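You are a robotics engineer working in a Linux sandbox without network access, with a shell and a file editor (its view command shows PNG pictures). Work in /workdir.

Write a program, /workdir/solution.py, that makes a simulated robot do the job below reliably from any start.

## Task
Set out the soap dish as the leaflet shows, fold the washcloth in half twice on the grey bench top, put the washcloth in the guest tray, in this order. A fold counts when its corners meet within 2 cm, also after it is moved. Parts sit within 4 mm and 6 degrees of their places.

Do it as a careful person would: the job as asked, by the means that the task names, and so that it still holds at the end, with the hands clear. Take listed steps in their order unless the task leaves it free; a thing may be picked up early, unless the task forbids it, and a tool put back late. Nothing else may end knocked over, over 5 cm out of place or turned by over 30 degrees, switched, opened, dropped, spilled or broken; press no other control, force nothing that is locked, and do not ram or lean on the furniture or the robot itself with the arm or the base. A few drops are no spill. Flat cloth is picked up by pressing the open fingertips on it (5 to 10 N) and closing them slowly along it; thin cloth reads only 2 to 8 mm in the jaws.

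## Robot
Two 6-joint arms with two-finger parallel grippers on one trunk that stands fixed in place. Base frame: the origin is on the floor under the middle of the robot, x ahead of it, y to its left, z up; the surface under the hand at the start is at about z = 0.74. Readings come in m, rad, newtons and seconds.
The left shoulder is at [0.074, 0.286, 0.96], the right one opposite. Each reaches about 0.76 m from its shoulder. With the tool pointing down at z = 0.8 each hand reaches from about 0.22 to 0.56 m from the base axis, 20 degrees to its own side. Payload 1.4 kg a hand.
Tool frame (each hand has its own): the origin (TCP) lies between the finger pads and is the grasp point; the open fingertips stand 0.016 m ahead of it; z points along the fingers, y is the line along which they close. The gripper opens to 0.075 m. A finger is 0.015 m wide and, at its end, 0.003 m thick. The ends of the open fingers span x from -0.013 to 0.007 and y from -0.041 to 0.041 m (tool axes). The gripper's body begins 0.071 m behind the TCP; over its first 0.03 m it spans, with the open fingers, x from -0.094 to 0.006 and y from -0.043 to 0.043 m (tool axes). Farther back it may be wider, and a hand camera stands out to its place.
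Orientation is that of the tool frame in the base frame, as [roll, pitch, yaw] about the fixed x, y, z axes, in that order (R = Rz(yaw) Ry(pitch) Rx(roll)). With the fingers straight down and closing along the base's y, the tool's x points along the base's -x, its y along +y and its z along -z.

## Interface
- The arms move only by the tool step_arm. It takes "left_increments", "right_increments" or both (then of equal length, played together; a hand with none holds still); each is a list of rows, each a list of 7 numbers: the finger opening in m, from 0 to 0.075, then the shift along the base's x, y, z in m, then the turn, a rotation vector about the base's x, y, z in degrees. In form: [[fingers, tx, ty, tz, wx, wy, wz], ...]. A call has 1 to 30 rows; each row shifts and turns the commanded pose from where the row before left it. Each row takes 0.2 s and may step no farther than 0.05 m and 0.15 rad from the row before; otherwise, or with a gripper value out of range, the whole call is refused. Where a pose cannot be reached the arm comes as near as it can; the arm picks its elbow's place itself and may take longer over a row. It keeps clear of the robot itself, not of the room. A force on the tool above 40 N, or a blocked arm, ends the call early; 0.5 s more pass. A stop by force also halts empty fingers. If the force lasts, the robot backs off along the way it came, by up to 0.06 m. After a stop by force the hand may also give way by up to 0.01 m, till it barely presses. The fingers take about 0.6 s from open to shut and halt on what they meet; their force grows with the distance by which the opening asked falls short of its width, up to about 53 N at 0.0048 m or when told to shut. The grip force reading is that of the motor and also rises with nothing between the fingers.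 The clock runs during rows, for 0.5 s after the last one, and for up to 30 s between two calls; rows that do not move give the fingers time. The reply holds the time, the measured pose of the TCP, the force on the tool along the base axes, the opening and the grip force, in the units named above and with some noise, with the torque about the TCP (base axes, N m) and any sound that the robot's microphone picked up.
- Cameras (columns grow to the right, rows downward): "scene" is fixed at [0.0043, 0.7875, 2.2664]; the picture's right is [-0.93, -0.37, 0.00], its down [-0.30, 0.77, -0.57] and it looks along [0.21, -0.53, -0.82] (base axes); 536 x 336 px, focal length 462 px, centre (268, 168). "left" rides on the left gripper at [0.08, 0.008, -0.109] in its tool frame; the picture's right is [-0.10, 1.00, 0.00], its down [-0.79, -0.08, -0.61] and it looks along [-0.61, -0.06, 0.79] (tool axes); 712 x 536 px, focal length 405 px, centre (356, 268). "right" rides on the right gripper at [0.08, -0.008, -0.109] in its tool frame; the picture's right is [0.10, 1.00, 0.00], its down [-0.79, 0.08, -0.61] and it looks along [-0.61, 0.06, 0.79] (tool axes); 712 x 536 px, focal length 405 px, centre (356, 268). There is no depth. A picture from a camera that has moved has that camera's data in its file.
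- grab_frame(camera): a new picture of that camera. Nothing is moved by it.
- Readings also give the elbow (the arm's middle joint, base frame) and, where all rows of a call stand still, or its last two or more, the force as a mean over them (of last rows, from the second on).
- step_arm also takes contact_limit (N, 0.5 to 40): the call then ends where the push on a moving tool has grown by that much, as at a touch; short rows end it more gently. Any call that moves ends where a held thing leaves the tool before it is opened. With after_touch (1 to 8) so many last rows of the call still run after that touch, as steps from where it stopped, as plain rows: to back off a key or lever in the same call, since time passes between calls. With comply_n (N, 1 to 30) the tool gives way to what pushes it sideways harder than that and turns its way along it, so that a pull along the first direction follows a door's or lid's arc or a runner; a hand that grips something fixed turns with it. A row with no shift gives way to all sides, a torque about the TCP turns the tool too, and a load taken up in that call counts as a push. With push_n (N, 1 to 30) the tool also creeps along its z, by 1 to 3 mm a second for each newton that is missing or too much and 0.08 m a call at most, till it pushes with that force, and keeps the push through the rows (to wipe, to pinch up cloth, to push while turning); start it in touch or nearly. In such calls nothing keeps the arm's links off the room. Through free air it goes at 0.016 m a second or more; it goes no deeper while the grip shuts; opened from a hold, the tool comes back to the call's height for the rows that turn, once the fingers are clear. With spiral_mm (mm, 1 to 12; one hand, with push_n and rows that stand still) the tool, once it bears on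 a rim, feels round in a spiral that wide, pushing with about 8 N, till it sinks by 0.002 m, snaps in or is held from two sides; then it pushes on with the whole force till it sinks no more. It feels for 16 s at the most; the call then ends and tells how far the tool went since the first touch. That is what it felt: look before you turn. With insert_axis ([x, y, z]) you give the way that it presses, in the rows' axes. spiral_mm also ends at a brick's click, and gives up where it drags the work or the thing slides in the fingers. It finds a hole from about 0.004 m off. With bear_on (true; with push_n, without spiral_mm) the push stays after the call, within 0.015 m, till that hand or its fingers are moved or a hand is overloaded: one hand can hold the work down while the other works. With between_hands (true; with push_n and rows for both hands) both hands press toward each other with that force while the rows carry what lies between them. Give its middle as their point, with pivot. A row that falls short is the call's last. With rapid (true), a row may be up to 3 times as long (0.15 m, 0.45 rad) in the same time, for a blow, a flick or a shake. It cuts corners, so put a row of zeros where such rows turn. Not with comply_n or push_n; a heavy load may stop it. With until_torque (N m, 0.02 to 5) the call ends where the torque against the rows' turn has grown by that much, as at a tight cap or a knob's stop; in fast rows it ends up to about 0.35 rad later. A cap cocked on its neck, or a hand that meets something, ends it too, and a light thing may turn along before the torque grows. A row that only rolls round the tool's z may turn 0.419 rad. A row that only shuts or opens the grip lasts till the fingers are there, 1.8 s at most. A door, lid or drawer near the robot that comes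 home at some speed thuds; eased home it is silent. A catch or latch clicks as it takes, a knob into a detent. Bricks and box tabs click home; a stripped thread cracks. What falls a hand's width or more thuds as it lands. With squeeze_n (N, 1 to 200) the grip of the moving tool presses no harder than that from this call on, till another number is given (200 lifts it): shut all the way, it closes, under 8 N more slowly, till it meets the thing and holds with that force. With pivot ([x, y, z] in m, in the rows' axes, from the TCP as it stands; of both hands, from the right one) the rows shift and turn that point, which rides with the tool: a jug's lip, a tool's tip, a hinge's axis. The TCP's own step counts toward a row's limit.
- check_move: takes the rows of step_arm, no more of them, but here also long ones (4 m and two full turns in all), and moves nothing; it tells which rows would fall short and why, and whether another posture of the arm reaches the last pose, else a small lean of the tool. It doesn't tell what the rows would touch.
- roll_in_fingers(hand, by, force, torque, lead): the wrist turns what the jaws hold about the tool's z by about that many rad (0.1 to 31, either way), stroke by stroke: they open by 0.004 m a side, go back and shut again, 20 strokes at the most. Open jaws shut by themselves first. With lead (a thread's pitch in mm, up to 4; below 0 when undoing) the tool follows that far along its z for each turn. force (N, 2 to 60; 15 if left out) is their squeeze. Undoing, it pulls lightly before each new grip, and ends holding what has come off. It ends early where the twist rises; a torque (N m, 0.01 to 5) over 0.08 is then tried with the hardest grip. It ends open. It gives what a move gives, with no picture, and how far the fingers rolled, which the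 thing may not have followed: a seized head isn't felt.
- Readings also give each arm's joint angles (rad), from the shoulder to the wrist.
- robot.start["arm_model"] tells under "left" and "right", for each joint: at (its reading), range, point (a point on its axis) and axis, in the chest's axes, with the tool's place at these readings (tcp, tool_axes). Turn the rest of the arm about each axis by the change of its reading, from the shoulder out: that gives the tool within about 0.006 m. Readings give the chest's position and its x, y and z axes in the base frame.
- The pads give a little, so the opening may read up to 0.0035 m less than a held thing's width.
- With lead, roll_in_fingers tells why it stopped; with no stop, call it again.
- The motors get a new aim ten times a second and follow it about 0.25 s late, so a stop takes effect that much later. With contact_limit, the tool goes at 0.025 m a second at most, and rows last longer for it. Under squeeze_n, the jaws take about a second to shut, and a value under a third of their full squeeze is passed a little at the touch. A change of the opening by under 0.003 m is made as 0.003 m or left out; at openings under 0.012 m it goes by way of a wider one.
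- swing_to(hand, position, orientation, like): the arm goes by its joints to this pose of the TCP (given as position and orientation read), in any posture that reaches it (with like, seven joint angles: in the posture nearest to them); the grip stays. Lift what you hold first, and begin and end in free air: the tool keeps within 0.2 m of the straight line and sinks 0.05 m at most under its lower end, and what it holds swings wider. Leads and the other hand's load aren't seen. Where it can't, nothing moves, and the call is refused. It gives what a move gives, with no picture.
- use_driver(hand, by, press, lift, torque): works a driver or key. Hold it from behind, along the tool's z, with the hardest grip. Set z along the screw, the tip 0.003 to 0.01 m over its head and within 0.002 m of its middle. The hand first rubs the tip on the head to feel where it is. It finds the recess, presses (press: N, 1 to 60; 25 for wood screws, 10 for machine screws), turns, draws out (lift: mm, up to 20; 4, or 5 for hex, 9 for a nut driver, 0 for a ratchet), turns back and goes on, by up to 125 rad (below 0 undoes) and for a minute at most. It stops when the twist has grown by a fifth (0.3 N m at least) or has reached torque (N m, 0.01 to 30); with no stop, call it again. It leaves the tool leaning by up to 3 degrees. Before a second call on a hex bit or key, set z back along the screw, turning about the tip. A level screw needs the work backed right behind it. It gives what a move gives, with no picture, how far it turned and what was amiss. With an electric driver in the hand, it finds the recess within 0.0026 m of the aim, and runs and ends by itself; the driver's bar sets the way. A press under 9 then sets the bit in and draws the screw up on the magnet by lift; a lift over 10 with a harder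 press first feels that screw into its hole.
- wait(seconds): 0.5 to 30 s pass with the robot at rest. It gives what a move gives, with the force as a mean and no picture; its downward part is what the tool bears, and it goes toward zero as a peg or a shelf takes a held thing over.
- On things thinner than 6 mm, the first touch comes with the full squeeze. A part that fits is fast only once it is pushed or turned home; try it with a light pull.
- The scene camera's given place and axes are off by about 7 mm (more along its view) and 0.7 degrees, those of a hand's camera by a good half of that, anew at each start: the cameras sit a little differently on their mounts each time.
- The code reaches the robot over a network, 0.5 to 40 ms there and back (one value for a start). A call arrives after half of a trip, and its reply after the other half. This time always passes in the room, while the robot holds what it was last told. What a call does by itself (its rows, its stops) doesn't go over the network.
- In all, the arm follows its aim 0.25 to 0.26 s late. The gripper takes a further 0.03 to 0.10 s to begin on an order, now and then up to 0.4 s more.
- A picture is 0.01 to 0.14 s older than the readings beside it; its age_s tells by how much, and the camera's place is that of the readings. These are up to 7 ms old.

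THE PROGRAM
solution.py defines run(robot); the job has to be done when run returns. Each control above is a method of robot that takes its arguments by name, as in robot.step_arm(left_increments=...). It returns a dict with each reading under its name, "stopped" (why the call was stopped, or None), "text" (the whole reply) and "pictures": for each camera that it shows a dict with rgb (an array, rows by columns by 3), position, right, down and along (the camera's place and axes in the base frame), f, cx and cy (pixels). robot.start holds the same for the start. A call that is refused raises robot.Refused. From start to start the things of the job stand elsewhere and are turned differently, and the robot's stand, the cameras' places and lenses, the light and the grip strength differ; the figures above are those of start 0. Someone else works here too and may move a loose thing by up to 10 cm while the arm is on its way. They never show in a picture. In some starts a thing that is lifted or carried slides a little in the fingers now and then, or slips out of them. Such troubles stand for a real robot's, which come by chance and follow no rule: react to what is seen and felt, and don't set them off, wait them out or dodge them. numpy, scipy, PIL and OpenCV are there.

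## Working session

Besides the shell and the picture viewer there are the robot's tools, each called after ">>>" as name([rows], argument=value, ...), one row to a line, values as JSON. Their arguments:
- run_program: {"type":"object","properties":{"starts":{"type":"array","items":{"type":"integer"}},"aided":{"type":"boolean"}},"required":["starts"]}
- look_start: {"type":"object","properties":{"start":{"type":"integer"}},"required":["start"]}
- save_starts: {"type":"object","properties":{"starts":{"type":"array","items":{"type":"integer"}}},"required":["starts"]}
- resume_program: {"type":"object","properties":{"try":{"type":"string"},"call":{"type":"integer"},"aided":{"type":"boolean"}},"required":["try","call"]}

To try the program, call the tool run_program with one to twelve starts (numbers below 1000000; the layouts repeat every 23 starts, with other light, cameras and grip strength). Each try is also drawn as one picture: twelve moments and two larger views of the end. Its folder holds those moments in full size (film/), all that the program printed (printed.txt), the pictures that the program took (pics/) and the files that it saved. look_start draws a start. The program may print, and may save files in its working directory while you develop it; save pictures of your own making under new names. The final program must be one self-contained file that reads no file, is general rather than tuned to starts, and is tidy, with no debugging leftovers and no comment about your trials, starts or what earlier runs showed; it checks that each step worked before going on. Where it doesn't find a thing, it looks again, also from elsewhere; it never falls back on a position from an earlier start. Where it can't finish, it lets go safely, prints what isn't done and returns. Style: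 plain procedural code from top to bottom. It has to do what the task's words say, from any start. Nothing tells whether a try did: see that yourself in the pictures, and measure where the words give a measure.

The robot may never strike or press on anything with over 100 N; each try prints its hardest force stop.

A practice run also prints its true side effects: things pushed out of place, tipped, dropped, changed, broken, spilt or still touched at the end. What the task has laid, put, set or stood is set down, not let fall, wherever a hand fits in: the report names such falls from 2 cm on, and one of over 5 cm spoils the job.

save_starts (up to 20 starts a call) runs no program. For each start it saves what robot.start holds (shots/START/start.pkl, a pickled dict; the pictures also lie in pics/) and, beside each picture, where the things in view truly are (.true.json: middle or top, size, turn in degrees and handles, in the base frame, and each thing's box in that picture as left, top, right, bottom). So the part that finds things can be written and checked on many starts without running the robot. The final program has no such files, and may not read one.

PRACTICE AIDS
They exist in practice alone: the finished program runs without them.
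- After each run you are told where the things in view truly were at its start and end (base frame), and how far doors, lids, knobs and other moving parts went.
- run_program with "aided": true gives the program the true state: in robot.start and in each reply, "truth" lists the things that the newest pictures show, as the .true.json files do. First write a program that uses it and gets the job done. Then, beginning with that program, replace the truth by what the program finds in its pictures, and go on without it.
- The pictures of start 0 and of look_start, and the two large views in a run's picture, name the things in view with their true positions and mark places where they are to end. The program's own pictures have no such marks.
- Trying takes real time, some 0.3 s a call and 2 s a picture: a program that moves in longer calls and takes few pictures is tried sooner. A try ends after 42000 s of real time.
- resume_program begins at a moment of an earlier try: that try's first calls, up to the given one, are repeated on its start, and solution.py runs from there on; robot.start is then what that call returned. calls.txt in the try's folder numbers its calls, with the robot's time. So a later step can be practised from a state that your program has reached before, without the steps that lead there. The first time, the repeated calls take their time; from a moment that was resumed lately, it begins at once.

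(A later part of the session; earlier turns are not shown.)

```bash
cd /workdir; cat src/40_parts.py
```

```text
# ------------------------------------------------------------------ choosing how to take a part

LEANS = np.arange(-20, 36, 5) * DEG
SIDES = (0, -3, 3, -6, 6)   # sideways tilts that a grip may have, in degrees
GRIP_HEIGHT = {"dish": 0.008, "rest": 0.011, "soap": 0.009}   # of the fingertips above a part's foot
SEAT = {"dish": TRAY_FLOOR, "rest": TRAY_FLOOR + 0.004, "soap": TRAY_FLOOR + 0.026}   # its foot in the tray
RIM = {"dish": DECK, "rest": TRAY_FLOOR + 0.0185, "soap": TRAY_FLOOR + 0.026}          # what it has to clear


def grip_on(name, lean, flip=0.0, side=0.0, height=0.0):
    """The fingertips' pose in a part's own frame."""
    return (max(height, GRIP_HEIGHT[name]) + 0.007 * abs(np.sin(lean))) * UP, tool_axes(flip, lean, side)


def grip_costs(hand, name, poses, sides=(0,), spare=0.0):
    """For each pose of a part and each lean: the cost of the best grip in reach, and its flip and side tilt.
    It costs more where a joint has less room than spare."""
    choices = np.array([(flip, side * DEG) for flip in (0, np.pi) for side in sides])
    grips = [grip_on(name, lean, *choice) for lean in LEANS for choice in choices]
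    tips = [compose(pose, grip) for pose in poses for grip in grips]
    room = np.minimum(joints_for(hand, tips)[1], joints_for(hand, [raised(tip, 0.035) for tip in tips])[1])
    room = room.reshape(len(poses), len(LEANS), len(choices))
    costs = (abs(choices[:, 1]) / (2 * DEG) + ((LEANS[:, None] - 5 * DEG) / (22 * DEG)) ** 2
             + np.where(room > 0.015, 0.1 / (abs(room) + 0.05) + 20 * np.maximum(spare - room, 0), np.inf))
    return costs.min(2), choices[costs.argmin(2)]


def clearance(without):
    """For each cell of the grid, how far it is to the bench's edges and to all things but this one."""
    free = ~BENCH["taken"] & (bench_margin(GRID) > -0.015)
    for name in THINGS.keys() - {without}:
        free &= beside(name) > 0
    return ndimage.distance_transform_edt(free) * CELL


def seat_of(name, tray):
    return compose(tray, flat_pose(0, POCKET_Y, SEAT[name], 0))


def at_seat(name):
    return np.linalg.norm((THINGS[name][0] - seat_of(name, THINGS["tray"])[0])[:2]) < 0.02


def plan_carry(name):
    """The hand and lean for a part, and the free spot to take it to first if it can't go to the tray at once."""
    take = {hand: grip_costs(hand, name, [THINGS[name]], SIDES)[0][0] for hand in HANDS}
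    put = grip_costs("right", name, [seat_of(name, THINGS["tray"])], SIDES + (-9, 9))[0][0]
    put += np.maximum(LEANS - 15 * DEG, 0) / (2.5 * DEG)   # with more lean the camera sees too little of the seat
    plans = [((take["right"] + put).min(), "right", LEANS[(take["right"] + put).argmin()], None)]
    free = clearance(name)[::10, ::10]
    cells = GRID[::10, ::10]
    near = (free > 0.055) & (cells[..., 0] < 0.58) & (cells[..., 1] > THINGS["tray"][0][1])
    near &= np.linalg.norm(cells - ARM["right"]["point"][0][:2], axis=2) < 0.62
    spots = [flat_pose(*cell, BENCH_Z, yaw) for cell in cells[near] for yaw in np.arange(0, np.pi, 15 * DEG)]
    if spots and plans[0][0] > 3.5 and not at_seat(name):
        there = {hand: grip_costs(hand, name, spots, spare=0.1)[0] for hand in HANDS}
        onwards = (there["right"] + put).min(1) + np.repeat(0.1 / np.minimum(free[near], 0.08), 12)
        for hand in HANDS:
            costs = take[hand] + there[hand] + onwards[:, None]
            spot, lean = np.unravel_index(costs.argmin(), costs.shape)
            plans.append((costs.min() + 2, hand, LEANS[lean], spots[spot]))
    cost, *plan = min(plans, key=lambda plan: plan[0])
    dbg("plan", name, [(round(float(p[0]), 1), p[1], round(p[2] / DEG), p[3] and ps(p[3])) for p in plans])
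    return plan if np.isfinite(cost) else None


# ------------------------------------------------------------------ moving a part

def holds(hand, name):
    return abs(ARM[hand]["width"] - SHAPES[name]["size"][1] + 0.001) < 0.006


def take_part(hand, name, lean):
    """Grips a part and lifts it a little. Gives its pose in the hand, or None."""
    pose, again = THINGS[name], at_seat(name)
    flip, side = grip_costs(hand, name, [pose], SIDES + (-9, 9))[1][0, abs(LEANS - lean).argmin()]
    aloft = not again and (pose[0][2] > BENCH_Z + 0.006 or pose[1][2, 2] < np.cos(15 * DEG))
    height = RIM[name] + 0.003 + BENCH_Z - pose[0][2] if again else 0.012 * aloft
    grip = grip_on(name, lean, flip, side, height)
    park(OTHER[hand])
    ARM[hand]["grip"] = OPEN if again else min(OPEN, SHAPES[name]["size"][1] + 0.02)
    travel(hand, raised(compose(pose, grip), 0.045), 0.85)
    for above in (0.022, 0.0):
        view = still_look(hand)
        found = measure(view, name, pose, 0.02) or (aloft and fit_aslant(view, name, pose[0]))
        seen = found and turned_like(found["pose"], pose)
        if seen and apart(seen, pose) < (0.06 if aloft else 0.025):
            pose = seen if seen[1][2, 2] < np.cos(15 * DEG) else levelled(seen, seen[0][2])
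        elif not again:
            return back_off(hand)
        dbg("take", name, ps(pose), "hand", ps(hand_pose(hand)))
        move({hand: raised(compose(pose, grip), above)}, 0.008, 0.0015)
    MARKS.pop(name, None)
    dbg("grip at", (hand_pose(hand)[0] - compose(pose, grip)[0]) * 1000, miss(hand, compose(pose, grip)))
    set_grip(hand, 0.0, 8, squeeze_n=25)
    dbg("width", ARM[hand]["width"])
    if not holds(hand, name):
        return let_go(hand)
    held = compose(inverse(hand_pose(hand)), pose)
    move({hand: raised(hand_pose(hand), 0.03)}, 0.01)
    upright = inverse(grip_on(name, lean, flip))
    return part_in_hand(still_look(hand), name, (held[0] * [1, 0, 1], upright[1])) or let_go(hand)


def part_in_hand(view, name, held, thorough=True):
    """Measures anew how a part lies in the hand; None if it is gone."""
    if not holds(view["camera"], name):
        return None
    part, spread = compose(view["hand"], held), np.r_[0.005, 0.003, 0.003, 1.5 * DEG, 5 * DEG, 2 * DEG]
    slips = ((0, 0), (-0.01, 0), (0.01, 0), (0, -0.2), (0, 0.2))
    for count, share in ((1, 0.6), (5, 0.42))[thorough:]:
        starts = [compose(part, (shift * X, turn(pitch * Y))) for shift, pitch in slips[:count]]
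        found = best_fit(view, name, starts, spread, 0.005, {}, share, 15)
        if found:
            dbg("held", name, compose(inverse(part), found["pose"])[0] * 1000, turn_of(part[1].T @ found["pose"][1]) / DEG)
            return compose(inverse(view["hand"]), found["pose"])
    return held


def let_go(hand):
    set_grip(hand, OPEN, 4)
    back_off(hand)


def hand_for(hand, goal, held):
    """The fingertips' pose that puts the held part at the goal, tipped sideways if it is out of reach otherwise."""
    for side in (0, -2, 2, -4, 4, -6, 6, -9, 9):
        tipped = goal[0] + 0.029 * abs(side) * DEG * UP, goal[1] @ turn(side * DEG * X)
        pose = compose(tipped, inverse(held))
        if in_reach(hand, [pose, raised(pose, 0.02)], 0.005):
            return pose
    return None


def carry(hand, name, held, goal, height):
    """Takes the held part to this height over the goal, turned the way that is in reach. Gives that goal."""
    def ease(end):
        pose = compose(end, inverse(held))
        facing = abs(wrap(yaw_of(pose[1]) + np.pi - bearing(hand, end[0]))) < 2.1
        return joints_for(hand, [pose])[1][0] + (hand_for(hand, end, held) is not None) + facing

    goal = max(goal, compose(goal, flat_pose(0, 0, 0, np.pi)), key=ease)
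    end = raised(hand_for(hand, goal, held) or compose(goal, inverse(held)), height)
    way = np.array([tip_pose(hand, q)[0][:2] for q in np.linspace(ARM[hand]["q"], lifted_joints(hand, end), 12)])
    clear = (np.linalg.norm(GRID[BENCH["taken"]] - way[:, None], axis=2) < 0.06).sum() < 50
    travel(hand, end, 0.797 if clear else 0.83)   # low, in case it slips
    THINGS[name] = compose(hand_pose(hand), held)
    return goal


def set_on_bench(hand, name, held, spot):
    """Sets the held part down at a spot, or beside it if something has come to lie there."""
    for _ in range(4):
        spot = carry(hand, name, held, spot, 0.025)
        held = part_in_hand(still_look(hand), name, held)
        if not held:
            break
        THINGS[name] = spot
        move({hand: raised(compose(spot, inverse(held)), -0.005)}, 0.005, touching=True)
        dbg("set on bench", compose(hand_pose(hand), held)[0][2] - BENCH_Z)
        if compose(hand_pose(hand), held)[0][2] < BENCH_Z + 0.008:
            break
        BENCH["taken"] |= np.linalg.norm(GRID - spot[0][:2], axis=2) < 0.04
        cells = GRID[clearance(name) > 0.055]
        spot = np.r_[min(cells, key=lambda cell: np.linalg.norm(cell - spot[0][:2] + [0.02, 0])), BENCH_Z], spot[1]
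    let_go(hand)
    return bool(held)


def draw_pose(hand, name, outwards, behind):
    """The pose of the shut fingertips behind a part or on it, and their tilt; None if that is out of reach."""
    (position, axes), size = THINGS[name], SHAPES[name]["size"]
    if behind:
        spot = position + (size[1] / 2 + 0.022) * outwards + 0.012 * UP
    else:
        spot = position - 0.2 * size[0] * axes[:, 0] * (axes[:, 0] @ outwards)
        spot[2] += 0.007 if name == "dish" else size[2] + 0.003
    yaw = bearing(hand, spot)
    for tilt in np.arange(*((24, 47) if behind else (15, 66)), 2) * DEG:
        # Far out the hand lies so low that its camera has to be at its side.
        for roll in [wrap(yaw_of(axes) - yaw, np.pi)] if tilt < 48 * DEG else [-np.pi / 2, np.pi / 2]:
            pose = tipped((spot, tool_axes(yaw + roll)), heading(yaw), tilt)
            if in_reach(hand, [pose, raised(pose, 0.02)], 0.06 if tilt < 40 * DEG else 0.0):
                return pose, tilt
    return None


def plan_draw(name):
    """How to slide a part into reach: the hand, its pose, the shift, and whether it hooks behind the part.
    A pressed fingertip draws a part along its length only, since sideways it would tip it over."""
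    (position, axes), free, plans = THINGS[name], clearance(name), []
    lengths = np.array([0.04, 0.06, 0.08, 0.1])
    for angle in np.arange(0, 360, 15):
        outwards, behind = axes @ heading(angle * DEG), name != "dish" and angle % 180 == 90
        if outwards[0] < 0.2 or not (behind or name == "dish" or abs(wrap(angle, 180)) <= 30):
            continue
        ends = [(position - length * outwards, axes) for length in lengths]
        room = np.minimum.accumulate([free[tuple(((end[0][:2] - GRID[0, 0]) // CELL).astype(int))] for end in ends])
        costs = np.min([grip_costs(hand, name, ends)[0].min(1) for hand in HANDS] + [np.full(4, 12.0)], axis=0)
        costs += lengths / 0.04 + np.maximum(0.05 - room, 0) / 0.005 + 2 * abs(np.sin(angle * DEG))
        for hand in HANDS:
            start = draw_pose(hand, name, outwards, behind)
            if start and outwards @ heading(bearing(hand, position)) > 0.3:
                plans.append((costs.min() + (start[1] / (25 * DEG)) ** 2, hand, start[0],
                              -(lengths[costs.argmin()] + 0.01) * outwards, behind))
    dbg("draws", [(round(float(p[0]), 1), p[1], p[3][:2].round(3).tolist(), p[4]) for p in sorted(plans, key=lambda p: p[0])[:3]])
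    return min(plans, key=lambda plan: plan[0])[1:] if plans else None


def draw_nearer(name):
    """Slides a part that is out of reach towards the robot with the shut fingertips."""
    plan, (position, axes) = plan_draw(name), THINGS[name]
    if not plan:
        return
    hand, pose, shift, behind = plan
    park(OTHER[hand])
    ARM[hand]["grip"] = OPEN
    travel(hand, (pose[0] - (0.075 if behind else 0.045) * pose[1][:, 2] + 0.02 * UP, pose[1]), 0.85)
    found = measure(still_look(hand), name, THINGS[name], 0.02)
    if not found:
        return back_off(hand)
    pose = pose[0] + found["pose"][0] - position, pose[1]
    set_grip(hand, 0.0, 4, squeeze_n=25)
    move({hand: raised(pose, 0.022 if behind else 0.008)}, 0.01, 0.003)
    move({hand: pose}, 0.005, touching=True)
    if not behind:
        press([hand], 4)
    dbg("draw", name, hand, shift, ps(hand_pose(hand)), pose[0], pose[1][:, 2])
    end = (pose if behind else hand_pose(hand))[0] + shift
    move({hand: (end, pose[1])}, 0.005, touching=True, push=0 if behind else 4)
    dbg("drawn", ps(hand_pose(hand)))
    if behind:
        move({hand: raised((end - 0.008 * unit(shift), pose[1]), 0.02)}, 0.008)
    move({hand: (hand_pose(hand)[0] - 0.02 * pose[1][:, 2] + 0.04 * UP, pose[1])}, 0.01)
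    set_grip(hand, OPEN, 3)
    MARKS.pop(name, None)
    THINGS[name] = position + shift - 0.01 * unit(shift), axes


# ------------------------------------------------------------------ seating a part

LEVEL = np.eye(3)


def around(name, tray, part=None):
    """The tray and the parts that come before this one, in their places; also this one, if its pose is given."""
    things = {"tray": tray} | {other: seat_of(other, tray) for other in PARTS[:PARTS.index(name)]}
    return things | {name: part} if part else things


def without(things, name):
    return {other: pose for other, pose in things.items() if other != name}


def tray_in_view(view, things, anew):
    """The tray's pose as a close picture shows it; with anew it may have been shifted a little."""
    tray, spread = things["tray"], np.r_[0.003, 0.003, 0.002, 0.5 * DEG, 0.5 * DEG, 0.7 * DEG] * (2 if anew else 0.5)
    starts = [tray]
    if anew:
        starts += [compose(tray, (shift, LEVEL)) for shift in (0.012 * Y, -0.012 * Y, 0.008 * X, -0.008 * X)]
    found = best_fit(view, "tray", starts, spread, 0.007 if anew else 0.0025, without(things, "tray"), 0.5, 40)
    dbg("tray in view", found and (compose(inverse(tray), found["pose"])[0] * 1000, turn_of(tray[1].T @ found["pose"][1]) / DEG))
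    return found and found["pose"]


def tray_by_dish(view, things, anew):
    """The tray's pose as the dish in its pocket shows it."""
    spread = np.r_[0.003, 0.003, 0.002, 0.5 * DEG, 0.5 * DEG, 0.7 * DEG] * (1.5 if anew else 0.5)
    found = best_fit(view, "dish", [things["dish"]], spread, 0.005 if anew else 0.003, without(things, "dish"), 0.55, 22)
    dbg("dish in view", found and (compose(inverse(things["dish"]), found["pose"])[0] * 1000, turn_of(things["dish"][1].T @ found["pose"][1]) / DEG))
    return found and compose(found["pose"], inverse(flat_pose(0, POCKET_Y, SEAT["dish"], 0)))


def look_at_seat(hand, name, job, anew=False):
    """Measures the held part and its seat in one picture and notes them in job; False if one of them is gone."""
    view = still_look(hand)
    job["held"] = part_in_hand(view, name, job["held"], anew)
    if not job["held"]:
        return False
    part, seen = compose(view["hand"], job["held"]), None
    if anew or name == "dish":
        seen = tray_in_view(view, around(name, job["tray"], part), anew)
    if name != "dish":
        seen = tray_by_dish(view, around(name, seen or job["tray"], part), anew) or seen
    job["tray"] = seen or job["tray"]
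    seat = seat_of(name, job["tray"])
    if name == "soap":
        seat = compose(seat, (ASKEW["rest"][:3] * [0.6, 0.6, 0], yaw_matrix(0.6 * ASKEW["rest"][5])))
    job.update(part=part, seat=turned_like(seat, part))
    job["lies"] = compose(inverse(job["seat"]), part)
    dbg("lies", name, job["lies"][0] * 1000, turn_of(job["lies"][1]) / DEG, true_lie(name))
    return bool(seen) or not anew


def hand_over_seat(hand, job, lie):
    """The fingertips' pose that gives the held part this pose in its seat's frame."""
    goal = compose(job["seat"], lie)
    return hand_for(hand, goal, job["held"]) or compose(goal, inverse(job["held"]))


def hover(hand, name, job, lie):
    move({hand: hand_over_seat(hand, job, lie)}, 0.008, 0.0015)
    return look_at_seat(hand, name, job)


def line_up(hand, name, job, lie, within):
    """Nudges the held part, at its present height, till the pictures show it over this place."""
    for _ in range(4):
        shift = job["seat"][1] @ (lie[0] - job["lies"][0]) * [1, 1, 0]
        yaw = wrap(yaw_of(lie[1]) - yaw_of(job["lies"][1]))
        astray = np.linalg.norm([*shift, 0.04 * yaw])
        if astray < within:
            break
        if astray > 0.006:
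            move({hand: (hand_pose(hand)[0] + shift, yaw_matrix(yaw) @ hand_pose(hand)[1])}, 0.008, 0.0015)
        else:
            nudge(hand, job["part"][0], shift, yaw)
        if not look_at_seat(hand, name, job):
            return False
    return True


def sink(hand, name, job, heights):
    """Lowers the held part straight down, by way of these heights over its seat, and looks where it has got to."""
    start, height = hand_pose(hand), job["lies"][0][2]
    for lower in heights:
        settle(hand, raised(start, lower - height), 0.0011)
    return look_at_seat(hand, name, job)


def lower_dish(hand, job):
    """Dips a corner of the dish into the pocket and slides it against both walls. Let go, it then drops in."""
    half = SHAPES["dish"]["size"] / 2

    def dipped(corner, height, gap=0.0045):
        axes, low = turn([-8 * DEG * corner[1], 5 * DEG * corner[0], 0]), corner * half
        return low - axes @ low - gap * corner + height * UP, axes

    def ease(corner):
        poses = [compose(compose(job["seat"], dipped(corner, 0.005, gap)), inverse(job["held"])) for gap in (0.0045, -0.006)]
        return min(*joints_for(hand, poses)[1], 0.1) - max(np.arccos(-poses[0][1][2, 2]) - 25 * DEG, 0) / 4

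    def depth():
        return compose(job["lies"], (corner * half, LEVEL))[0][2]

    corner = max((x * X + y * Y for x in (1, -1) for y in (1, -1)), key=ease)
    over, inside = dipped(corner, 0.012), dipped(corner, 0.0022)
    dbg("corner", corner, ease(corner), over[0] * 1000)
    for _ in range(3):
        if not (hover(hand, "dish", job, over) and line_up(hand, "dish", job, over, 0.0015)
                and sink(hand, "dish", job, [inside[0][2]])):
            return
        if depth() < 0.0048:
            break
    for beyond in (0.003, 0.007, 0.012):
        short = (corner * -job["lies"][0])[:2]
        dbg("low corner", depth() * 1000, short * 1000)
        if short.max() < 0.0002 or depth() > 0.0065:
            break
        way = corner * np.r_[np.maximum(short, 0) + np.where(short > 0.0002, beyond, 0.002), 0]
        nudge(hand, job["part"][0], job["seat"][1] @ way * [1, 1, 0] + (0.0025 - depth()) * UP)
        if not look_at_seat(hand, "dish", job, True):
            break


def lower_rest(hand, job):
    """Lowers the rest till it is well inside the dish, with the fingertips still above the rim."""
    depth, aim = RIM["rest"] - SEAT["rest"], 0.0
    for _ in range(4):
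        over = aim * X + (depth + 0.003) * UP, LEVEL
        if not (hover(hand, "rest", job, over) and line_up(hand, "rest", job, over, 0.001)):
            return
        before = job["held"]
        if not sink(hand, "rest", job, [depth, 0.0065]):
            return
        risen = (before[1].T @ job["held"][1])[2, 0]   # its front end, if the rim has tipped it in the fingers
        if abs(risen) > 0.07:
            aim -= 0.002 * np.sign(risen)
        elif job["lies"][0][2] < depth - 0.004:
            line_up(hand, "rest", job, (0 * X, LEVEL), 0.0013)
            return


def lower_soap(hand, job):
    over = 0.005 * UP, LEVEL
    if hover(hand, "soap", job, over) and line_up(hand, "soap", job, over, 0.0015) and sink(hand, "soap", job, [0.0015]):
        line_up(hand, "soap", job, over, 0.0011)


def set_in_tray(hand, name, held):
    """Takes the held part to its seat, lines it up in pictures that show both, lowers it and lets go."""
    job, depth = {"held": held}, RIM[name] - SEAT[name]
    for last in (False, True):
        job["tray"] = THINGS["tray"]
        carry(hand, name, job["held"], seat_of(name, job["tray"]), depth + 0.035)
        if look_at_seat(hand, name, job, True) or not job["held"] or last:
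            break
        back_off(hand)
        find_tray_with(OTHER[hand])
    if job["held"] and hover(hand, name, job, ((depth + 0.016) * UP, LEVEL)):
        {"dish": lower_dish, "rest": lower_rest, "soap": lower_soap}[name](hand, job)
    let_go(hand)
    if job["held"]:
        THINGS[name] = job["seat"]
        note_tray(job["tray"])
    return bool(job["held"])


def note_tray(pose):
    """The tray slides easily; once it has, it is a new landmark."""
    if apart(pose, THINGS["tray"], 0.1) > 0.005:
        MARKS.pop("tray", None)
        THINGS["tray"] = levelled(pose, BENCH_Z)


def find_tray_with(hand):
    """Looks for the tray near its last place, with the hand that holds nothing."""
    guess = THINGS["tray"]
    for distance in (0.42, 0.36):
        found = measure(go_look(hand, guess[0], distance, lean=-20 * DEG, floor=0.88), "tray", guess, 0.14)
        if found:
            guess = found["pose"]
    note_tray(guess)
    park(hand)


def fits_at_seat(view, name):
    """Fits a part as if it sat in its seat, on the rim, and with each end or side on the rim.
    For each of these: the share of its edges that fit, and its shift and turn from the seat."""
    tray = tray_in_view(view, around(name, THINGS["tray"], seat_of(name, THINGS["tray"])), True)
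    if not tray:
        return None
    note_tray(tray)
    if name != "dish":
        tray = tray_by_dish(view, around(name, tray, seat_of(name, tray)), True) or tray
    seat, rise, size = seat_of(name, tray), RIM[name] - SEAT[name], SHAPES[name]["size"]
    lies = [(0 * UP, LEVEL), (rise * UP, LEVEL)]
    lies += [(0.004 * way + rise / 2 * UP, turn(np.cross(way, UP) * rise / abs(way @ size))) for way in (X, -X, Y, -Y)]
    spread = np.r_[0.003, 0.003, 0.002, 1.5 * DEG, 1.5 * DEG, 3 * DEG]
    fits = [fit(view, name, compose(seat, lie), spread, 0.005, around(name, tray)) for lie in lies]
    if not all(fits):
        return None
    lies = [compose(inverse(seat), found["pose"]) for found in fits]
    return np.array([np.r_[found["share"], lie[0], turn_of(lie[1])] for found, lie in zip(fits, lies)])


def is_seated(name, slack):
    """Looks from two sides whether a part sits in its place, and notes where it is; None if it doesn't show there."""
    tables = []
    for swing, lean in np.array([(15, -20), (-30, 10), (50, -5)]) * DEG:
        view = go_look("right", seat_of(name, THINGS["tray"])[0], 0.2, swing, lean, above=10 * DEG, floor=0.83)
        table = fits_at_seat(view, name) if view else None
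        if table is not None:
            tables.append(table)
        elif not tables:
            find_tray_with("right")
        if len(tables) == 2:
            break
    if not tables:
        return None
    table = np.mean(tables, axis=0)
    best = table[np.argmax(table[:, 0] + 0.03 * (np.arange(len(table)) == 0))]
    dbg("seated", name, len(tables), table[:, 0].round(2), best[1:4] * 1000, best[4:] / DEG, true_lie(name))
    if best[0] < {"dish": 0.5, "rest": 0.3, "soap": 0.42}[name]:
        return None
    ASKEW[name] = best[1:]
    THINGS[name] = compose(seat_of(name, THINGS["tray"]), (best[1:4], turn(best[4:])))
    astray = best[1:3] + {"dish": 0, "rest": 0.5 * ASKEW["dish"][:2], "soap": -0.5 * ASKEW["rest"][:2]}[name]
    within = {"dish": 0.0032, "rest": 0.003, "soap": 0.0024}[name]
    return bool(max(np.linalg.norm(astray) / within, best[3] / 0.0035, np.linalg.norm(best[4:6]) / (3.2 * DEG),
                    abs(best[6]) / (4 * DEG)) < slack)


def fit_aslant(view, name, place):
    """The best fit of a part that lies on something near this place, at any height and slope."""
    slopes = [turn(slope) for slope in (0 * X, 0.25 * X, -0.25 * X, 0.25 * Y, -0.25 * Y, 0.6 * X, -0.6 * X)]
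    pivot = 0.7 * SHAPES[name]["size"][2] * UP
    guesses = [pose for level in (0.008, 0.028) for pose in candidates([view], name, 2, place, 0.12, BENCH_Z + level)]
    starts = [compose(guess, (pivot - slope @ pivot, slope)) for guess in guesses for slope in slopes]
    spread = np.r_[0.008, 0.008, 0.006, 6 * DEG, 6 * DEG, 5 * DEG]
    return starts and best_fit(view, name, starts, spread, 0.007, around(name, THINGS["tray"]), least_share(name, starts[0][0]), 30)


def find_aslant(name, place):
    """Looks for a part that has fallen onto the tray or the cloth near this place, till two pictures agree on it."""
    hand, seen = nearest_hand(place), []
    for swing in np.array([-25, 35, -60, 5]) * DEG:
        view = go_look(hand, np.r_[place[:2], BENCH_Z + 0.02], 0.25, swing, above=10 * DEG)
        found = view and fit_aslant(view, name, place)
        if found and any(apart(turned_like(found["pose"], pose), pose, 0.04) < 0.012 for pose in seen):
            THINGS[name] = found["pose"]
            dbg("found aslant", name, ps(found["pose"]), np.arccos(found["pose"][1][2, 2]) / DEG)
            return True
        if found:
            seen.append(found["pose"])
            place = found["pose"][0]
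        elif swing > 0 and not seen:
            break
    return False


def find_again(name, aslant=False):
    """Looks for a part that isn't in the hand: near its last place, then all over the bench, the tray and the cloth.
    With aslant, or near the cloth, it is first taken to lie on something."""
    last, heap = THINGS[name], cloth_outline([look("scene")], work_place(), span=0.36)
    places = [seat_of(name, THINGS["tray"])[0], well_middle()] + ([heap["middle"]] if heap else [])
    aslant = aslant or (heap and np.linalg.norm((last[0] - heap["middle"])[:2]) < 0.16)
    if aslant and find_aslant(name, last[0]):
        return True
    if confirm(name, levelled(last, BENCH_Z)) or (not aslant and find_aslant(name, last[0])) or find(name):
        return True
    return any(find_aslant(name, place) for place in places)


def bring_to_tray(name):
    """Takes a part from where it is to its seat, by way of a nearer spot if need be. Tells whether it may lie there."""
    for attempt in range(12):
        plan = plan_carry(name)
        if plan:
            hand, lean, spot = plan
            held = take_part(hand, name, lean)
            if held and spot and set_on_bench(hand, name, held, spot):
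                continue
            if held and not spot and set_in_tray(hand, name, held):
                return True
        else:
            draw_nearer(name)
        if at_seat(name):
            return True
        if not find_again(name, attempt % 3 == 2):
            break
    return False


def set_out(name):
    """Sets a part in its place, and sets it anew while the pictures show it askew."""
    for slack in (1.0, 1.0, 1.0, 1.1, 1.2, 1.3, 1.5):
        if not bring_to_tray(name):
            break
        seated = is_seated(name, slack)
        if seated:
            return True
        if seated is None and not find_again(name):
            break
    return False
```

```bash
cd /workdir; cat src/10_arm.py; cat dev/e18.py; cat dev/e16.py
```

```text
"""Sets out the soap dish, folds the washcloth in half twice and lays it in the guest tray.

The arms' readings are some degrees off, so both arms are first calibrated on pictures of the
tray. Every thing is then measured again from close by before it is taken or set down, and each
step is checked in a new picture. Lengths are in m, angles in rad, places in the base frame.
"""
from itertools import permutations, product

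import cv2
import numpy as np
from scipy import ndimage
from scipy.optimize import least_squares
from scipy.spatial.distance import cdist
from scipy.spatial.transform import Rotation

HANDS = ("left", "right")
OTHER = {"left": "right", "right": "left"}
BENCH_Z = 0.74
UP = np.array([0.0, 0.0, 1.0])
DEG = np.pi / 180

ROBOT = {}    # the link to the robot and its last reply
ARM = {}      # by hand: model, calibration and state of the command
THINGS = {}   # by name: where the thing was last measured
MARKS = {}    # by name: the things that haven't been moved since, as landmarks
SIGHTS = []   # measurements of landmarks, for the calibration
BENCH = {}    # the bench top's front and left edges
ASKEW = {}    # by name: how a seated part lies off its place, in the tray's axes


# ------------------------------------------------------------------ geometry

def turn(vector):
    return cv2.Rodrigues(np.asarray(vector, float))[0]


def turn_of(matrix):
    return Rotation.from_matrix(matrix).as_rotvec()


def yaw_matrix(yaw):
    return turn([0, 0, yaw])


def yaw_of(matrix):
    return np.arctan2(matrix[1, 0], matrix[0, 0])


def wrap(angle, period=2 * np.pi):
    return (angle + period / 2) % period - period / 2


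def unit(vector):
    return vector / (np.linalg.norm(vector, axis=-1, keepdims=True) + 1e-12)


def heading(yaw):
    return np.array([np.cos(yaw), np.sin(yaw), 0.0])


def compose(a, b):
    """Poses are pairs of a position and a rotation matrix."""
    return a[0] + a[1] @ b[0], a[1] @ b[1]


def inverse(a):
    return -a[1].T @ a[0], a[1].T


def flat_pose(x, y, z, yaw):
    return np.array([x, y, z], float), yaw_matrix(yaw)


def apart(a, b, lever=0.06):
    """The distance of two poses, with their turn counted at this lever."""
    return np.linalg.norm(np.r_[a[0] - b[0], lever * turn_of(a[1] @ b[1].T)])


def raised(pose, height):
    return pose[0] + height * UP, pose[1]


def tipped(pose, way, tilt):
    """The fingertips' pose with the fingers tipped so that they point along way."""
    return pose[0], turn(np.cross(way, UP) * tilt) @ pose[1]


# ------------------------------------------------------------------ the arms

JOINTS = [0, 1, 3, 4, 5, 6]
UPRIGHT = np.array([0, 0, 1, 1, 1, 0]) * np.pi / 2
DOWN = np.diag([-1.0, 1.0, -1.0])
TIP = np.array([-0.001, 0.0, 0.016])   # between the fingertips, in the tool frame
OPEN = 0.075
FRICTION = np.array([0.0055, 0.021, 0.016, 0.010, 0.009, 0.010])   # how far a joint trails
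STIFFNESS = np.array([80.0, 80.0, 80.0, 10.0, 10.0, 10.0])         # of the joints, in N m/rad

# Spread of an arm's errors: joint zeros, shift and tilt of its base, shift and turn of its hand, sag.
ERROR_SPREAD = np.r_[np.array([1, 1.5, 1.5, 3, 3, 3]) * DEG, [0.008] * 3, [0.6 * DEG] * 2,
                     [0.003] * 3, [1.5 * DEG] * 3, [0.02] * 2]


def tool_axes(yaw, lean=0.0, side=0.0):
    """Fingers down and closing across the heading yaw; lean tips them towards that heading."""
    return yaw_matrix(yaw) @ turn([side, 0, 0]) @ turn([0, -lean, 0]) @ DOWN


def chain(hand, q):
    """The model's TCP pose at these joint angles, with a point and the axis of each joint."""
    arm = ARM[hand]
    pose, points, axes = (np.zeros(3), np.eye(3)), [], []
    for point, axis, angle in zip(arm["point"], arm["axis"], q - arm["at"]):
        points.append(pose[0] + pose[1] @ point)
        axes.append(pose[1] @ axis)
        step = turn(axis * angle)
        pose = compose(pose, (point - step @ point, step))
    return compose(pose, arm["tcp"]), np.array(points), np.array(axes)


def model_joints(hand, positions, axes):
    """Joint angles that give these TCP poses in the model; a stretched arm where too far."""
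    tcp, points, joint_axes = ARM[hand]["upright"]
    wrist = np.array([points[3, 0], points[3, 1], points[4, 2]])
    fore = points[3] - points[2]
    upper, lower = np.linalg.norm(points[2] - points[1]), np.linalg.norm(fore)
    w = positions + axes @ (DOWN.T @ (wrist - tcp[0])) - np.r_[points[0, :2], points[1, 2]]
    swing = np.arctan2(w[:, 1], w[:, 0])
    local = Rotation.from_rotvec(np.outer(-swing, UP)).as_matrix() @ axes @ DOWN.T
    pitch = np.arctan2(local[:, 0, 2], local[:, 2, 2])
    tilt = -np.arcsin(np.clip(local[:, 1, 2], -1, 1))
    roll = np.arctan2(local[:, 1, 0], local[:, 1, 1])
    drop = points[3, 2] - wrist[2]
    out = np.hypot(w[:, 0], w[:, 1]) - (points[1, 0] - points[0, 0]) + drop * np.sin(pitch)
    high = w[:, 2] + drop * np.cos(pitch)
    bend = np.arccos(np.clip((out ** 2 + high ** 2 - upper ** 2 - lower ** 2) / (2 * upper * lower), -1, 1))
    shoulder = np.arctan2(out, high) - np.arctan2(lower * np.sin(bend), upper + lower * np.cos(bend))
    elbow = bend - np.arctan2(fore[0], fore[2])
    return UPRIGHT + np.c_[swing * np.sign(joint_axes[0, 2]), shoulder, elbow, pitch - shoulder - elbow,
                           tilt * np.sign(joint_axes[4, 0]), roll * np.sign(joint_axes[5, 2])]


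def sag_levers(q):
    """Rough level distance of the wrist from the shoulder and from the elbow."""
    fore = 0.25 * np.sin(q[..., 1] + q[..., 2] - 0.24)
    return np.stack([0.26 * np.sin(q[..., 1]) + fore - 0.35, fore - 0.2], -1)


def error_frames(hand):
    error, shoulder = ARM[hand]["error"], ARM[hand]["upright"][1][1]
    tilt = turn([error[9], error[10], 0])
    return (shoulder - tilt @ shoulder + error[6:9], tilt), (TIP + error[11:14], turn(error[14:17]))


def tip_pose(hand, q, with_twists=False):
    """Calibrated pose of the fingertips; on request also its twist for each of the arm's errors."""
    error, levers = ARM[hand]["error"], sag_levers(q)
    base, mount = error_frames(hand)
    tcp, points, axes = chain(hand, q + error[:6] + np.r_[0, error[17:] * levers, 0, 0, 0])
    pose = compose(compose(base, tcp), mount)
    if not with_twists:
        return pose
    joints = np.c_[np.cross(axes, pose[0] - base[0] - points @ base[1].T), axes]
    level, none = np.eye(3)[:2], np.zeros((3, 3))
    return pose, np.r_[joints, np.c_[np.eye(3), none], np.c_[np.cross(level, pose[0] - points[1]), level],
                       np.c_[pose[1].T, none], np.c_[none, pose[1].T], joints[1:3] * levers[:, None]].T


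def joints_for(hand, poses):
    """Joint readings that put the fingertips at these poses, and how much room the joints have left."""
    error = ARM[hand]["error"]
    base, mount = (inverse(frame) for frame in error_frames(hand))
    positions, axes = np.array([p[0] for p in poses]), np.array([p[1] for p in poses])
    q = model_joints(hand, (positions + axes @ mount[0]) @ base[1].T + base[0], base[1] @ axes @ mount[1])
    q -= error[:6]
    q[:, 1:3] -= error[17:] * sag_levers(q)
    low, high = ARM[hand]["range"].T
    return np.clip(q, low, high), np.minimum(q - low, high - q).min(1)


def in_reach(hand, poses, room=0.03):
    return joints_for(hand, poses)[1].min() > room


def hand_pose(hand):
    return tip_pose(hand, ARM[hand]["q"])


def read_tcp(reply, hand):
    return (np.array(reply[hand + "_position"]),
            Rotation.from_euler("xyz", reply[hand + "_orientation"]).as_matrix())


def take_reading(reply):
    ROBOT["reply"] = reply
    for hand in HANDS:
        arm, (position, axes) = ARM[hand], read_tcp(reply, hand)
        q = model_joints(hand, position[None], axes[None])[0]
        arm.update(lead=arm["lead"] + arm.get("q", q) - q, q=q, width=reply[hand + "_grip_width"])


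def camera_pose(picture):
    axes = np.array([picture["right"], picture["down"], picture["along"]], float).T
    return np.array(picture["position"], float), Rotation.from_matrix(axes).as_matrix()


def set_up(robot):
    ROBOT["link"] = robot
    for store in (THINGS, MARKS, SIGHTS, BENCH):
        store.clear()
    ASKEW.update({name: np.zeros(6) for name in PARTS})
    start = robot.start
    chest = np.array(start["chest position"])
    for hand in HANDS:
        model = start["arm_model"][hand]
        limits = np.array(model["range"])[JOINTS] + np.outer(FRICTION + 0.012, [1, -1])
        limits[2, 0] = 0.69   # the elbow stays bent, since a stretched arm is hard to steer
        tips = compose(read_tcp(start, hand), (TIP, np.eye(3)))
        ARM[hand] = {
            "at": np.array(model["at"])[JOINTS], "range": limits,
            "point": np.array(model["point"])[JOINTS] + chest, "axis": unit(np.array(model["axis"])[JOINTS]),
            "tcp": (np.array(model["tcp"]) + chest, Rotation.from_matrix(np.array(model["tool_axes"]).T).as_matrix()),
            "camera": compose(inverse(tips), camera_pose(start["pictures"][hand])),
            "error": np.zeros(len(ERROR_SPREAD)), "grip": OPEN}
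        forget_lead(hand)
        ARM[hand]["upright"] = chain(hand, UPRIGHT)
    take_reading(start)


# ------------------------------------------------------------------ moving

def forget_lead(hand):
    """After a stop the command stands about at the reading, until the joints show how they trail it."""
    ARM[hand].update(lead=np.zeros(6), bias=np.zeros(6), unsure=np.ones(6, bool))


def send(rows, **options):
    """Plays rows for one or both hands and tells whether they ran in full."""
    count = len(next(iter(rows.values())))
    for first in range(0, count, 30):
        lists = {hand + "_increments": np.asarray(part[first:first + 30], float).tolist()
                 for hand, part in rows.items()}
        reply = ROBOT["link"].step_arm(**lists, **options)
        take_reading(reply)
        if reply["stopped"] or "out of reach" in reply["text"]:
            for hand in rows:
                forget_lead(hand)
            return False
    return True


def still_rows(openings):
    return [[opening, 0, 0, 0, 0, 0, 0] for opening in openings]


def rows_along(hand, commands):
    """Rows that take the hand's command through these joint angles."""
    arm = ARM[hand]
    poses = [chain(hand, q)[0] for q in [arm["q"] + arm["lead"], *commands]]
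    return np.array([np.r_[arm["grip"], b[0] - a[0], turn_of(b[1] @ a[1].T) / DEG] for a, b in zip(poses, poses[1:])])


def send_commands(commands, rest=1, **options):
    rows = {hand: rows_along(hand, path) for hand, path in commands.items()}
    sizes = np.max([np.maximum(np.linalg.norm(r[:, 1:4], axis=1) / 0.049, np.linalg.norm(r[:, 4:], axis=1) / 8.4)
                    for r in rows.values()], axis=0)
    pieces = sizes.astype(int) + 1
    for hand, part in rows.items():
        part[:, 1:] /= pieces[:, None]
        rows[hand] = list(np.repeat(part, pieces, axis=0)) + still_rows([ARM[hand]["grip"]] * rest)
    if not send(rows, **options):
        return False
    for hand, path in commands.items():
        ARM[hand]["lead"] = path[-1] - ARM[hand]["q"]
    return True


def follow(paths, touching=False, push=0.0, rest=1, **options):
    """Takes the joints along these paths. Each command leads its joint by what friction holds back,
    and by as much more as presses the fingertips down with the force push."""
    commands, ways, biases, before = {}, {}, {}, {hand: ARM[hand]["q"] for hand in paths}
    for hand, path in paths.items():
        aim, lead, way = ARM[hand]["q"], ARM[hand]["lead"] - ARM[hand]["bias"], np.zeros(6)
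        biases[hand] = -push * tip_pose(hand, path[-1], True)[1][2, :6] / STIFFNESS
        commands[hand] = []
        for q in path:
            moves = abs(q - aim) > 0.0015
            way = np.where(moves, np.sign(q - aim), way)
            pull = np.clip(way * lead, 0.85 * FRICTION, 2.5 * FRICTION) if len(path) == 1 else FRICTION
            lead = np.where(moves, way * pull, lead)
            aim = np.where(moves, q, aim)
            commands[hand].append(aim + lead + biases[hand])
        ways[hand] = way
    if not send_commands(commands, rest, **options):
        return False
    for hand in paths:
        arm = ARM[hand]
        arm["bias"] = biases[hand]
        if not touching and not push:
            gone = abs(arm["q"] - before[hand]) * (ways[hand] != 0)
            trust = (gone > 0.004) * np.where(arm["unsure"], 1.0, np.where(gone > 0.1, 0.6, 0.2))
            arm["lead"] += trust * (ways[hand] * FRICTION - arm["lead"])
            arm["unsure"] &= trust == 0
    return True


def eased(count):
    """Fractions of a move that starts briskly and ends gently."""
    share = np.arange(1, count + 1) / count
    return np.sin(share * np.pi / 2) if count > 2 else share


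def between(a, b, share):
    return a[0] + share * (b[0] - a[0]), turn(share * turn_of(b[1] @ a[1].T)) @ a[1]


def move(targets, step=0.025, within=None, **options):
    """Moves the fingertips in straight lines; with within, goes on until they are that near."""
    starts = {hand: hand_pose(hand) for hand in targets}
    count = 1 + int(max(max(np.linalg.norm(pose[0] - starts[hand][0]) / step,
                            np.linalg.norm(turn_of(pose[1] @ starts[hand][1].T)) / 0.1)
                        for hand, pose in targets.items()))
    done = follow({hand: joints_for(hand, [between(starts[hand], pose, s) for s in eased(count)])[0]
                   for hand, pose in targets.items()}, **options)
    for hand, pose in targets.items() if within else ():
        settle(hand, pose, within)
    return done


def miss(hand, pose):
    return apart(hand_pose(hand), pose)


def nudge(hand, point, shift, yaw=0.0):
    """Shifts a point that rides with the hand by a little, and turns it. The wrist sticks least, so it does
    the work; the shoulder joins in only to change the height."""
    pose, twists = tip_pose(hand, ARM[hand]["q"], True)
    speeds = np.r_[twists[:3, :6] + np.cross(twists[3:, :6].T, point - pose[0]).T, twists[5:, :6]]
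    aims, joints = ([0, 1, 2, 3], [1, 3, 4, 5]) if shift[2] else ([0, 1, 3], [3, 4, 5])
    q, (low, high) = ARM[hand]["q"].copy(), ARM[hand]["range"].T
    q[joints] += np.linalg.solve(speeds[np.ix_(aims, joints)], np.r_[shift, yaw][aims])
    if (q < low - 0.005).any() or (q > high + 0.005).any():
        q = joints_for(hand, [(pose[0] + shift, yaw_matrix(yaw) @ pose[1])])[0][0]
    return follow({hand: [np.clip(q, low, high)]})


def settle(hand, pose, within):
    """Makes up for what the fingertips still miss of a pose near by, till they are about this near to it."""
    for slack in within * np.array([1, 1, 1, 1.3, 1.7, 2.5]):
        now = hand_pose(hand)
        shift, twist = pose[0] - now[0], turn_of(pose[1] @ now[1].T)
        if np.linalg.norm(shift) > 0.016 or np.linalg.norm(twist[:2]) > 25 * slack:
            follow({hand: joints_for(hand, [pose])[0]})
        elif np.linalg.norm([*shift, 0.04 * twist[2]]) > slack:
            nudge(hand, now[0], shift * [1, 1, abs(shift[2]) > 0.7 * slack], twist[2])
        else:
            break


def press(hands, force):
    """Lowers the fingertips onto what is just beneath them, and presses with this force."""
    for _ in range(5):
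        before = {hand: hand_pose(hand) for hand in hands}
        follow({hand: joints_for(hand, [raised(before[hand], -0.001)])[0] for hand in hands}, push=force, rest=0)
        if all(before[hand][0][2] - hand_pose(hand)[0][2] < 0.0015 for hand in hands):
            break


def travel(hand, pose, height=0.0):
    """Goes to a pose by the joints; on the way the fingertips keep above height and both ends."""
    for _ in range(3):
        now, width = hand_pose(hand), ARM[hand]["width"]
        far = np.linalg.norm((pose[0] - now[0])[:2]) > 0.03 or np.linalg.norm(turn_of(pose[1] @ now[1].T)) > 0.4
        floor = max(min(now[0][2], pose[0][2]), height if far else 0.0)
        stops = [ARM[hand]["q"]] + [lifted_joints(hand, end, floor) for end in (now, pose)]
        stops.append(joints_for(hand, [pose])[0][0])
        path = []
        for leg, (a, b) in enumerate(zip(stops, stops[1:])):
            size = np.max(abs(b - a) / [0.08, 0.08, 0.1, 0.12, 0.12, 0.13])
            for share in eased(int(size * 1.3) + 2) if size > 0.02 else ():
                q = a + share * (b - a)
                path.append(lifted_joints(hand, tip_pose(hand, q), floor) if leg == 1 else q)
        if not path or follow({hand: path}, rest=2):
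            return True
        if ARM[hand]["grip"] == 0 and ARM[hand]["width"] < 0.7 * width:
            break   # what it held is gone
    return False


def lifted_joints(hand, pose, floor=0.0):
    """Joint angles for this pose, raised to floor if lower. The tool tips outwards to spare the arm,
    and stays short of a place that is too far even so."""
    position = np.r_[pose[0][:2], max(pose[0][2], floor)]
    away, tips = unit((position - ARM[hand]["point"][0]) * [1, 1, 0]), np.arange(0, 1.2, 0.01)
    axes = Rotation.from_rotvec(np.outer(tips, np.cross(away, UP))).as_matrix() @ pose[1]
    for short in np.arange(0, 0.3, 0.01):
        q, room = joints_for(hand, [(position - short * away, tool) for tool in axes])
        stretched = q[:, 2] <= ARM[hand]["range"][2, 0]
        if not stretched.all():
            break
    return q[np.argmin(tips + 20 * np.maximum(-room, 0) + np.maximum(0.85 - q[:, 2], 0) + 100 * stretched)]


def set_grip(hand, opening, rows=4, **options):
    ARM[hand]["grip"] = opening
    return any(send({hand: still_rows([opening] * rows)}, **options) for _ in range(3))


def back_off(hand, height=0.05):
    move({hand: tip_pose(hand, lifted_joints(hand, raised(hand_pose(hand), height)))}, 0.012)


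def park(hand):
    """Takes the arm out to its own side, clear of the other one."""
    yaw = (0.35 if hand == "left" else -0.35)
    pose = np.r_[ARM[hand]["point"][0][:2], 0.98] + 0.22 * heading(yaw), tool_axes(yaw, 5 * DEG)
    if np.linalg.norm(hand_pose(hand)[0] - pose[0]) > 0.04:
        travel(hand, pose, 0.87)
CAP = 135 * 60
_apart = corners_apart
def corners_apart(box, folds, floor=0.0):
    LINE.append(f'~{_apart(box, folds, floor) * 1000:.0f}'); return 0.0
def shift_now():
    look('scene'); c = true_cloth()[TRY['ORDER']] @ TRY['AX'] * 1000
    xy = max(np.linalg.norm((a - b)[:2]) for a in c for b in c)
    return f"s{(c[2, 1] + c[3, 1] - c[0, 1] - c[1, 1]) / 2:.0f},x{(c[2, 0] + c[3, 0] - c[0, 0] - c[1, 0]) / 2:.0f},i{(c[1, 0] + c[2, 0] - c[0, 0] - c[3, 0]) / 2:.0f}={xy:.0f}"
def experiment(robot):
    set_up(robot); k = start_number()
    TRY['T'] = 64 if k % 2 == 0 else 76
    survey(); checkpoint('survey')
    for name in PARTS:
        if not set_out(name): LINE.append('no ' + name); break
        checkpoint(name)
    checkpoint('parts')
    box = fold_twice()
    if not box: return
    LINE.append(shift_now())
    stowed = put_in_tray(box); checkpoint('stowed'); LINE.append(f"T{TRY['T']} " + shift_now())
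    if stowed: corners_apart(stowed[1], 2, TRAY_FLOOR); LINE.append(f"lies {lies_folded(stowed[1], 2)}")
def run(robot):
    try: experiment(Proxy(robot))
    except TimeUp: LINE.append('time up')
    except Exception: dbg(traceback.format_exc()); LINE.append('EXC')
    LINE.append(f'wall {(time.time() - _WALL) / 60:.0f}')
    dbg('SUMMARY', *LINE); print(*LINE)
_WALL = time.time(); CAP = 100 * 60
class TimeUp(Exception): pass
_getattr = Proxy.__getattr__
def _capped(s, name):
    if time.time() - _WALL > CAP: raise TimeUp()
    return _getattr(s, name)
Proxy.__getattr__ = _capped
COUNT = {}; LINE = []
_checkpoint = checkpoint
def checkpoint(name):
    COUNT[name] = COUNT.get(name, 0) + 1
    _checkpoint(f'{name}{COUNT[name] if COUNT[name] > 1 else ""}'); dbg('WALL', round((time.time() - _WALL) / 60), 'sim', ROBOT['reply']['time_s'])
    if name == 'parts': LINE.append(f"{ROBOT['link'].n} " + parts_report())
    if name in ('quarter', 'stowed'): corner_log(name)
    c = true_cloth()
    if c is None: return
    d = lambda i, j: np.linalg.norm((c[i] - c[j])[:2]) * 1000
    if name == 'flat': LINE.append(f"F{min(d(i, i - 1) for i in range(4)):.0f}")
    if name == 'half': LINE.append(f"H{min(max(d(0, 3), d(1, 2)), max(d(0, 1), d(2, 3))):.0f}")
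    if name in ('quarter', 'stowed'): LINE.append(f"{name[0].upper()}{max(d(i, j) for i in range(4) for j in range(i)):.0f}")
def _count(name, mark):
    f = globals()[name]
    def g(*a, **k): LINE.append(mark); return f(*a, **k)
    globals()[name] = g
for _n, _m in (('spread', 's'), ('shake_out', 'k'), ('take_folded', 't'), ('lay_in_tray', 'l'), ('draw_in', 'd')): _count(_n, _m)
def parts_report():
    t = true_pose('tray'); out = ''
    for n in PARTS:
        p = ROBOT['link'].truth.get(_NAMES[n])
        if p and t:
            o = compose(inverse(seat_of(n, t)), true_pose(n)); out += f"{n[0]}{(o[0]*1000).round().astype(int).tolist()}{round(wrap(yaw_of(o[1]), np.pi) / DEG)}/{p['tilt']} ".replace(', ', ',')
    return out
def run(robot):
    try: _run(Proxy(robot))
    except TimeUp: LINE.append('time up')
    except Exception: dbg(traceback.format_exc()); LINE.append('EXC')
    LINE.append(f'wall {(time.time() - _WALL) / 60:.0f}')
    dbg('SUMMARY', *LINE); print(*LINE)
```

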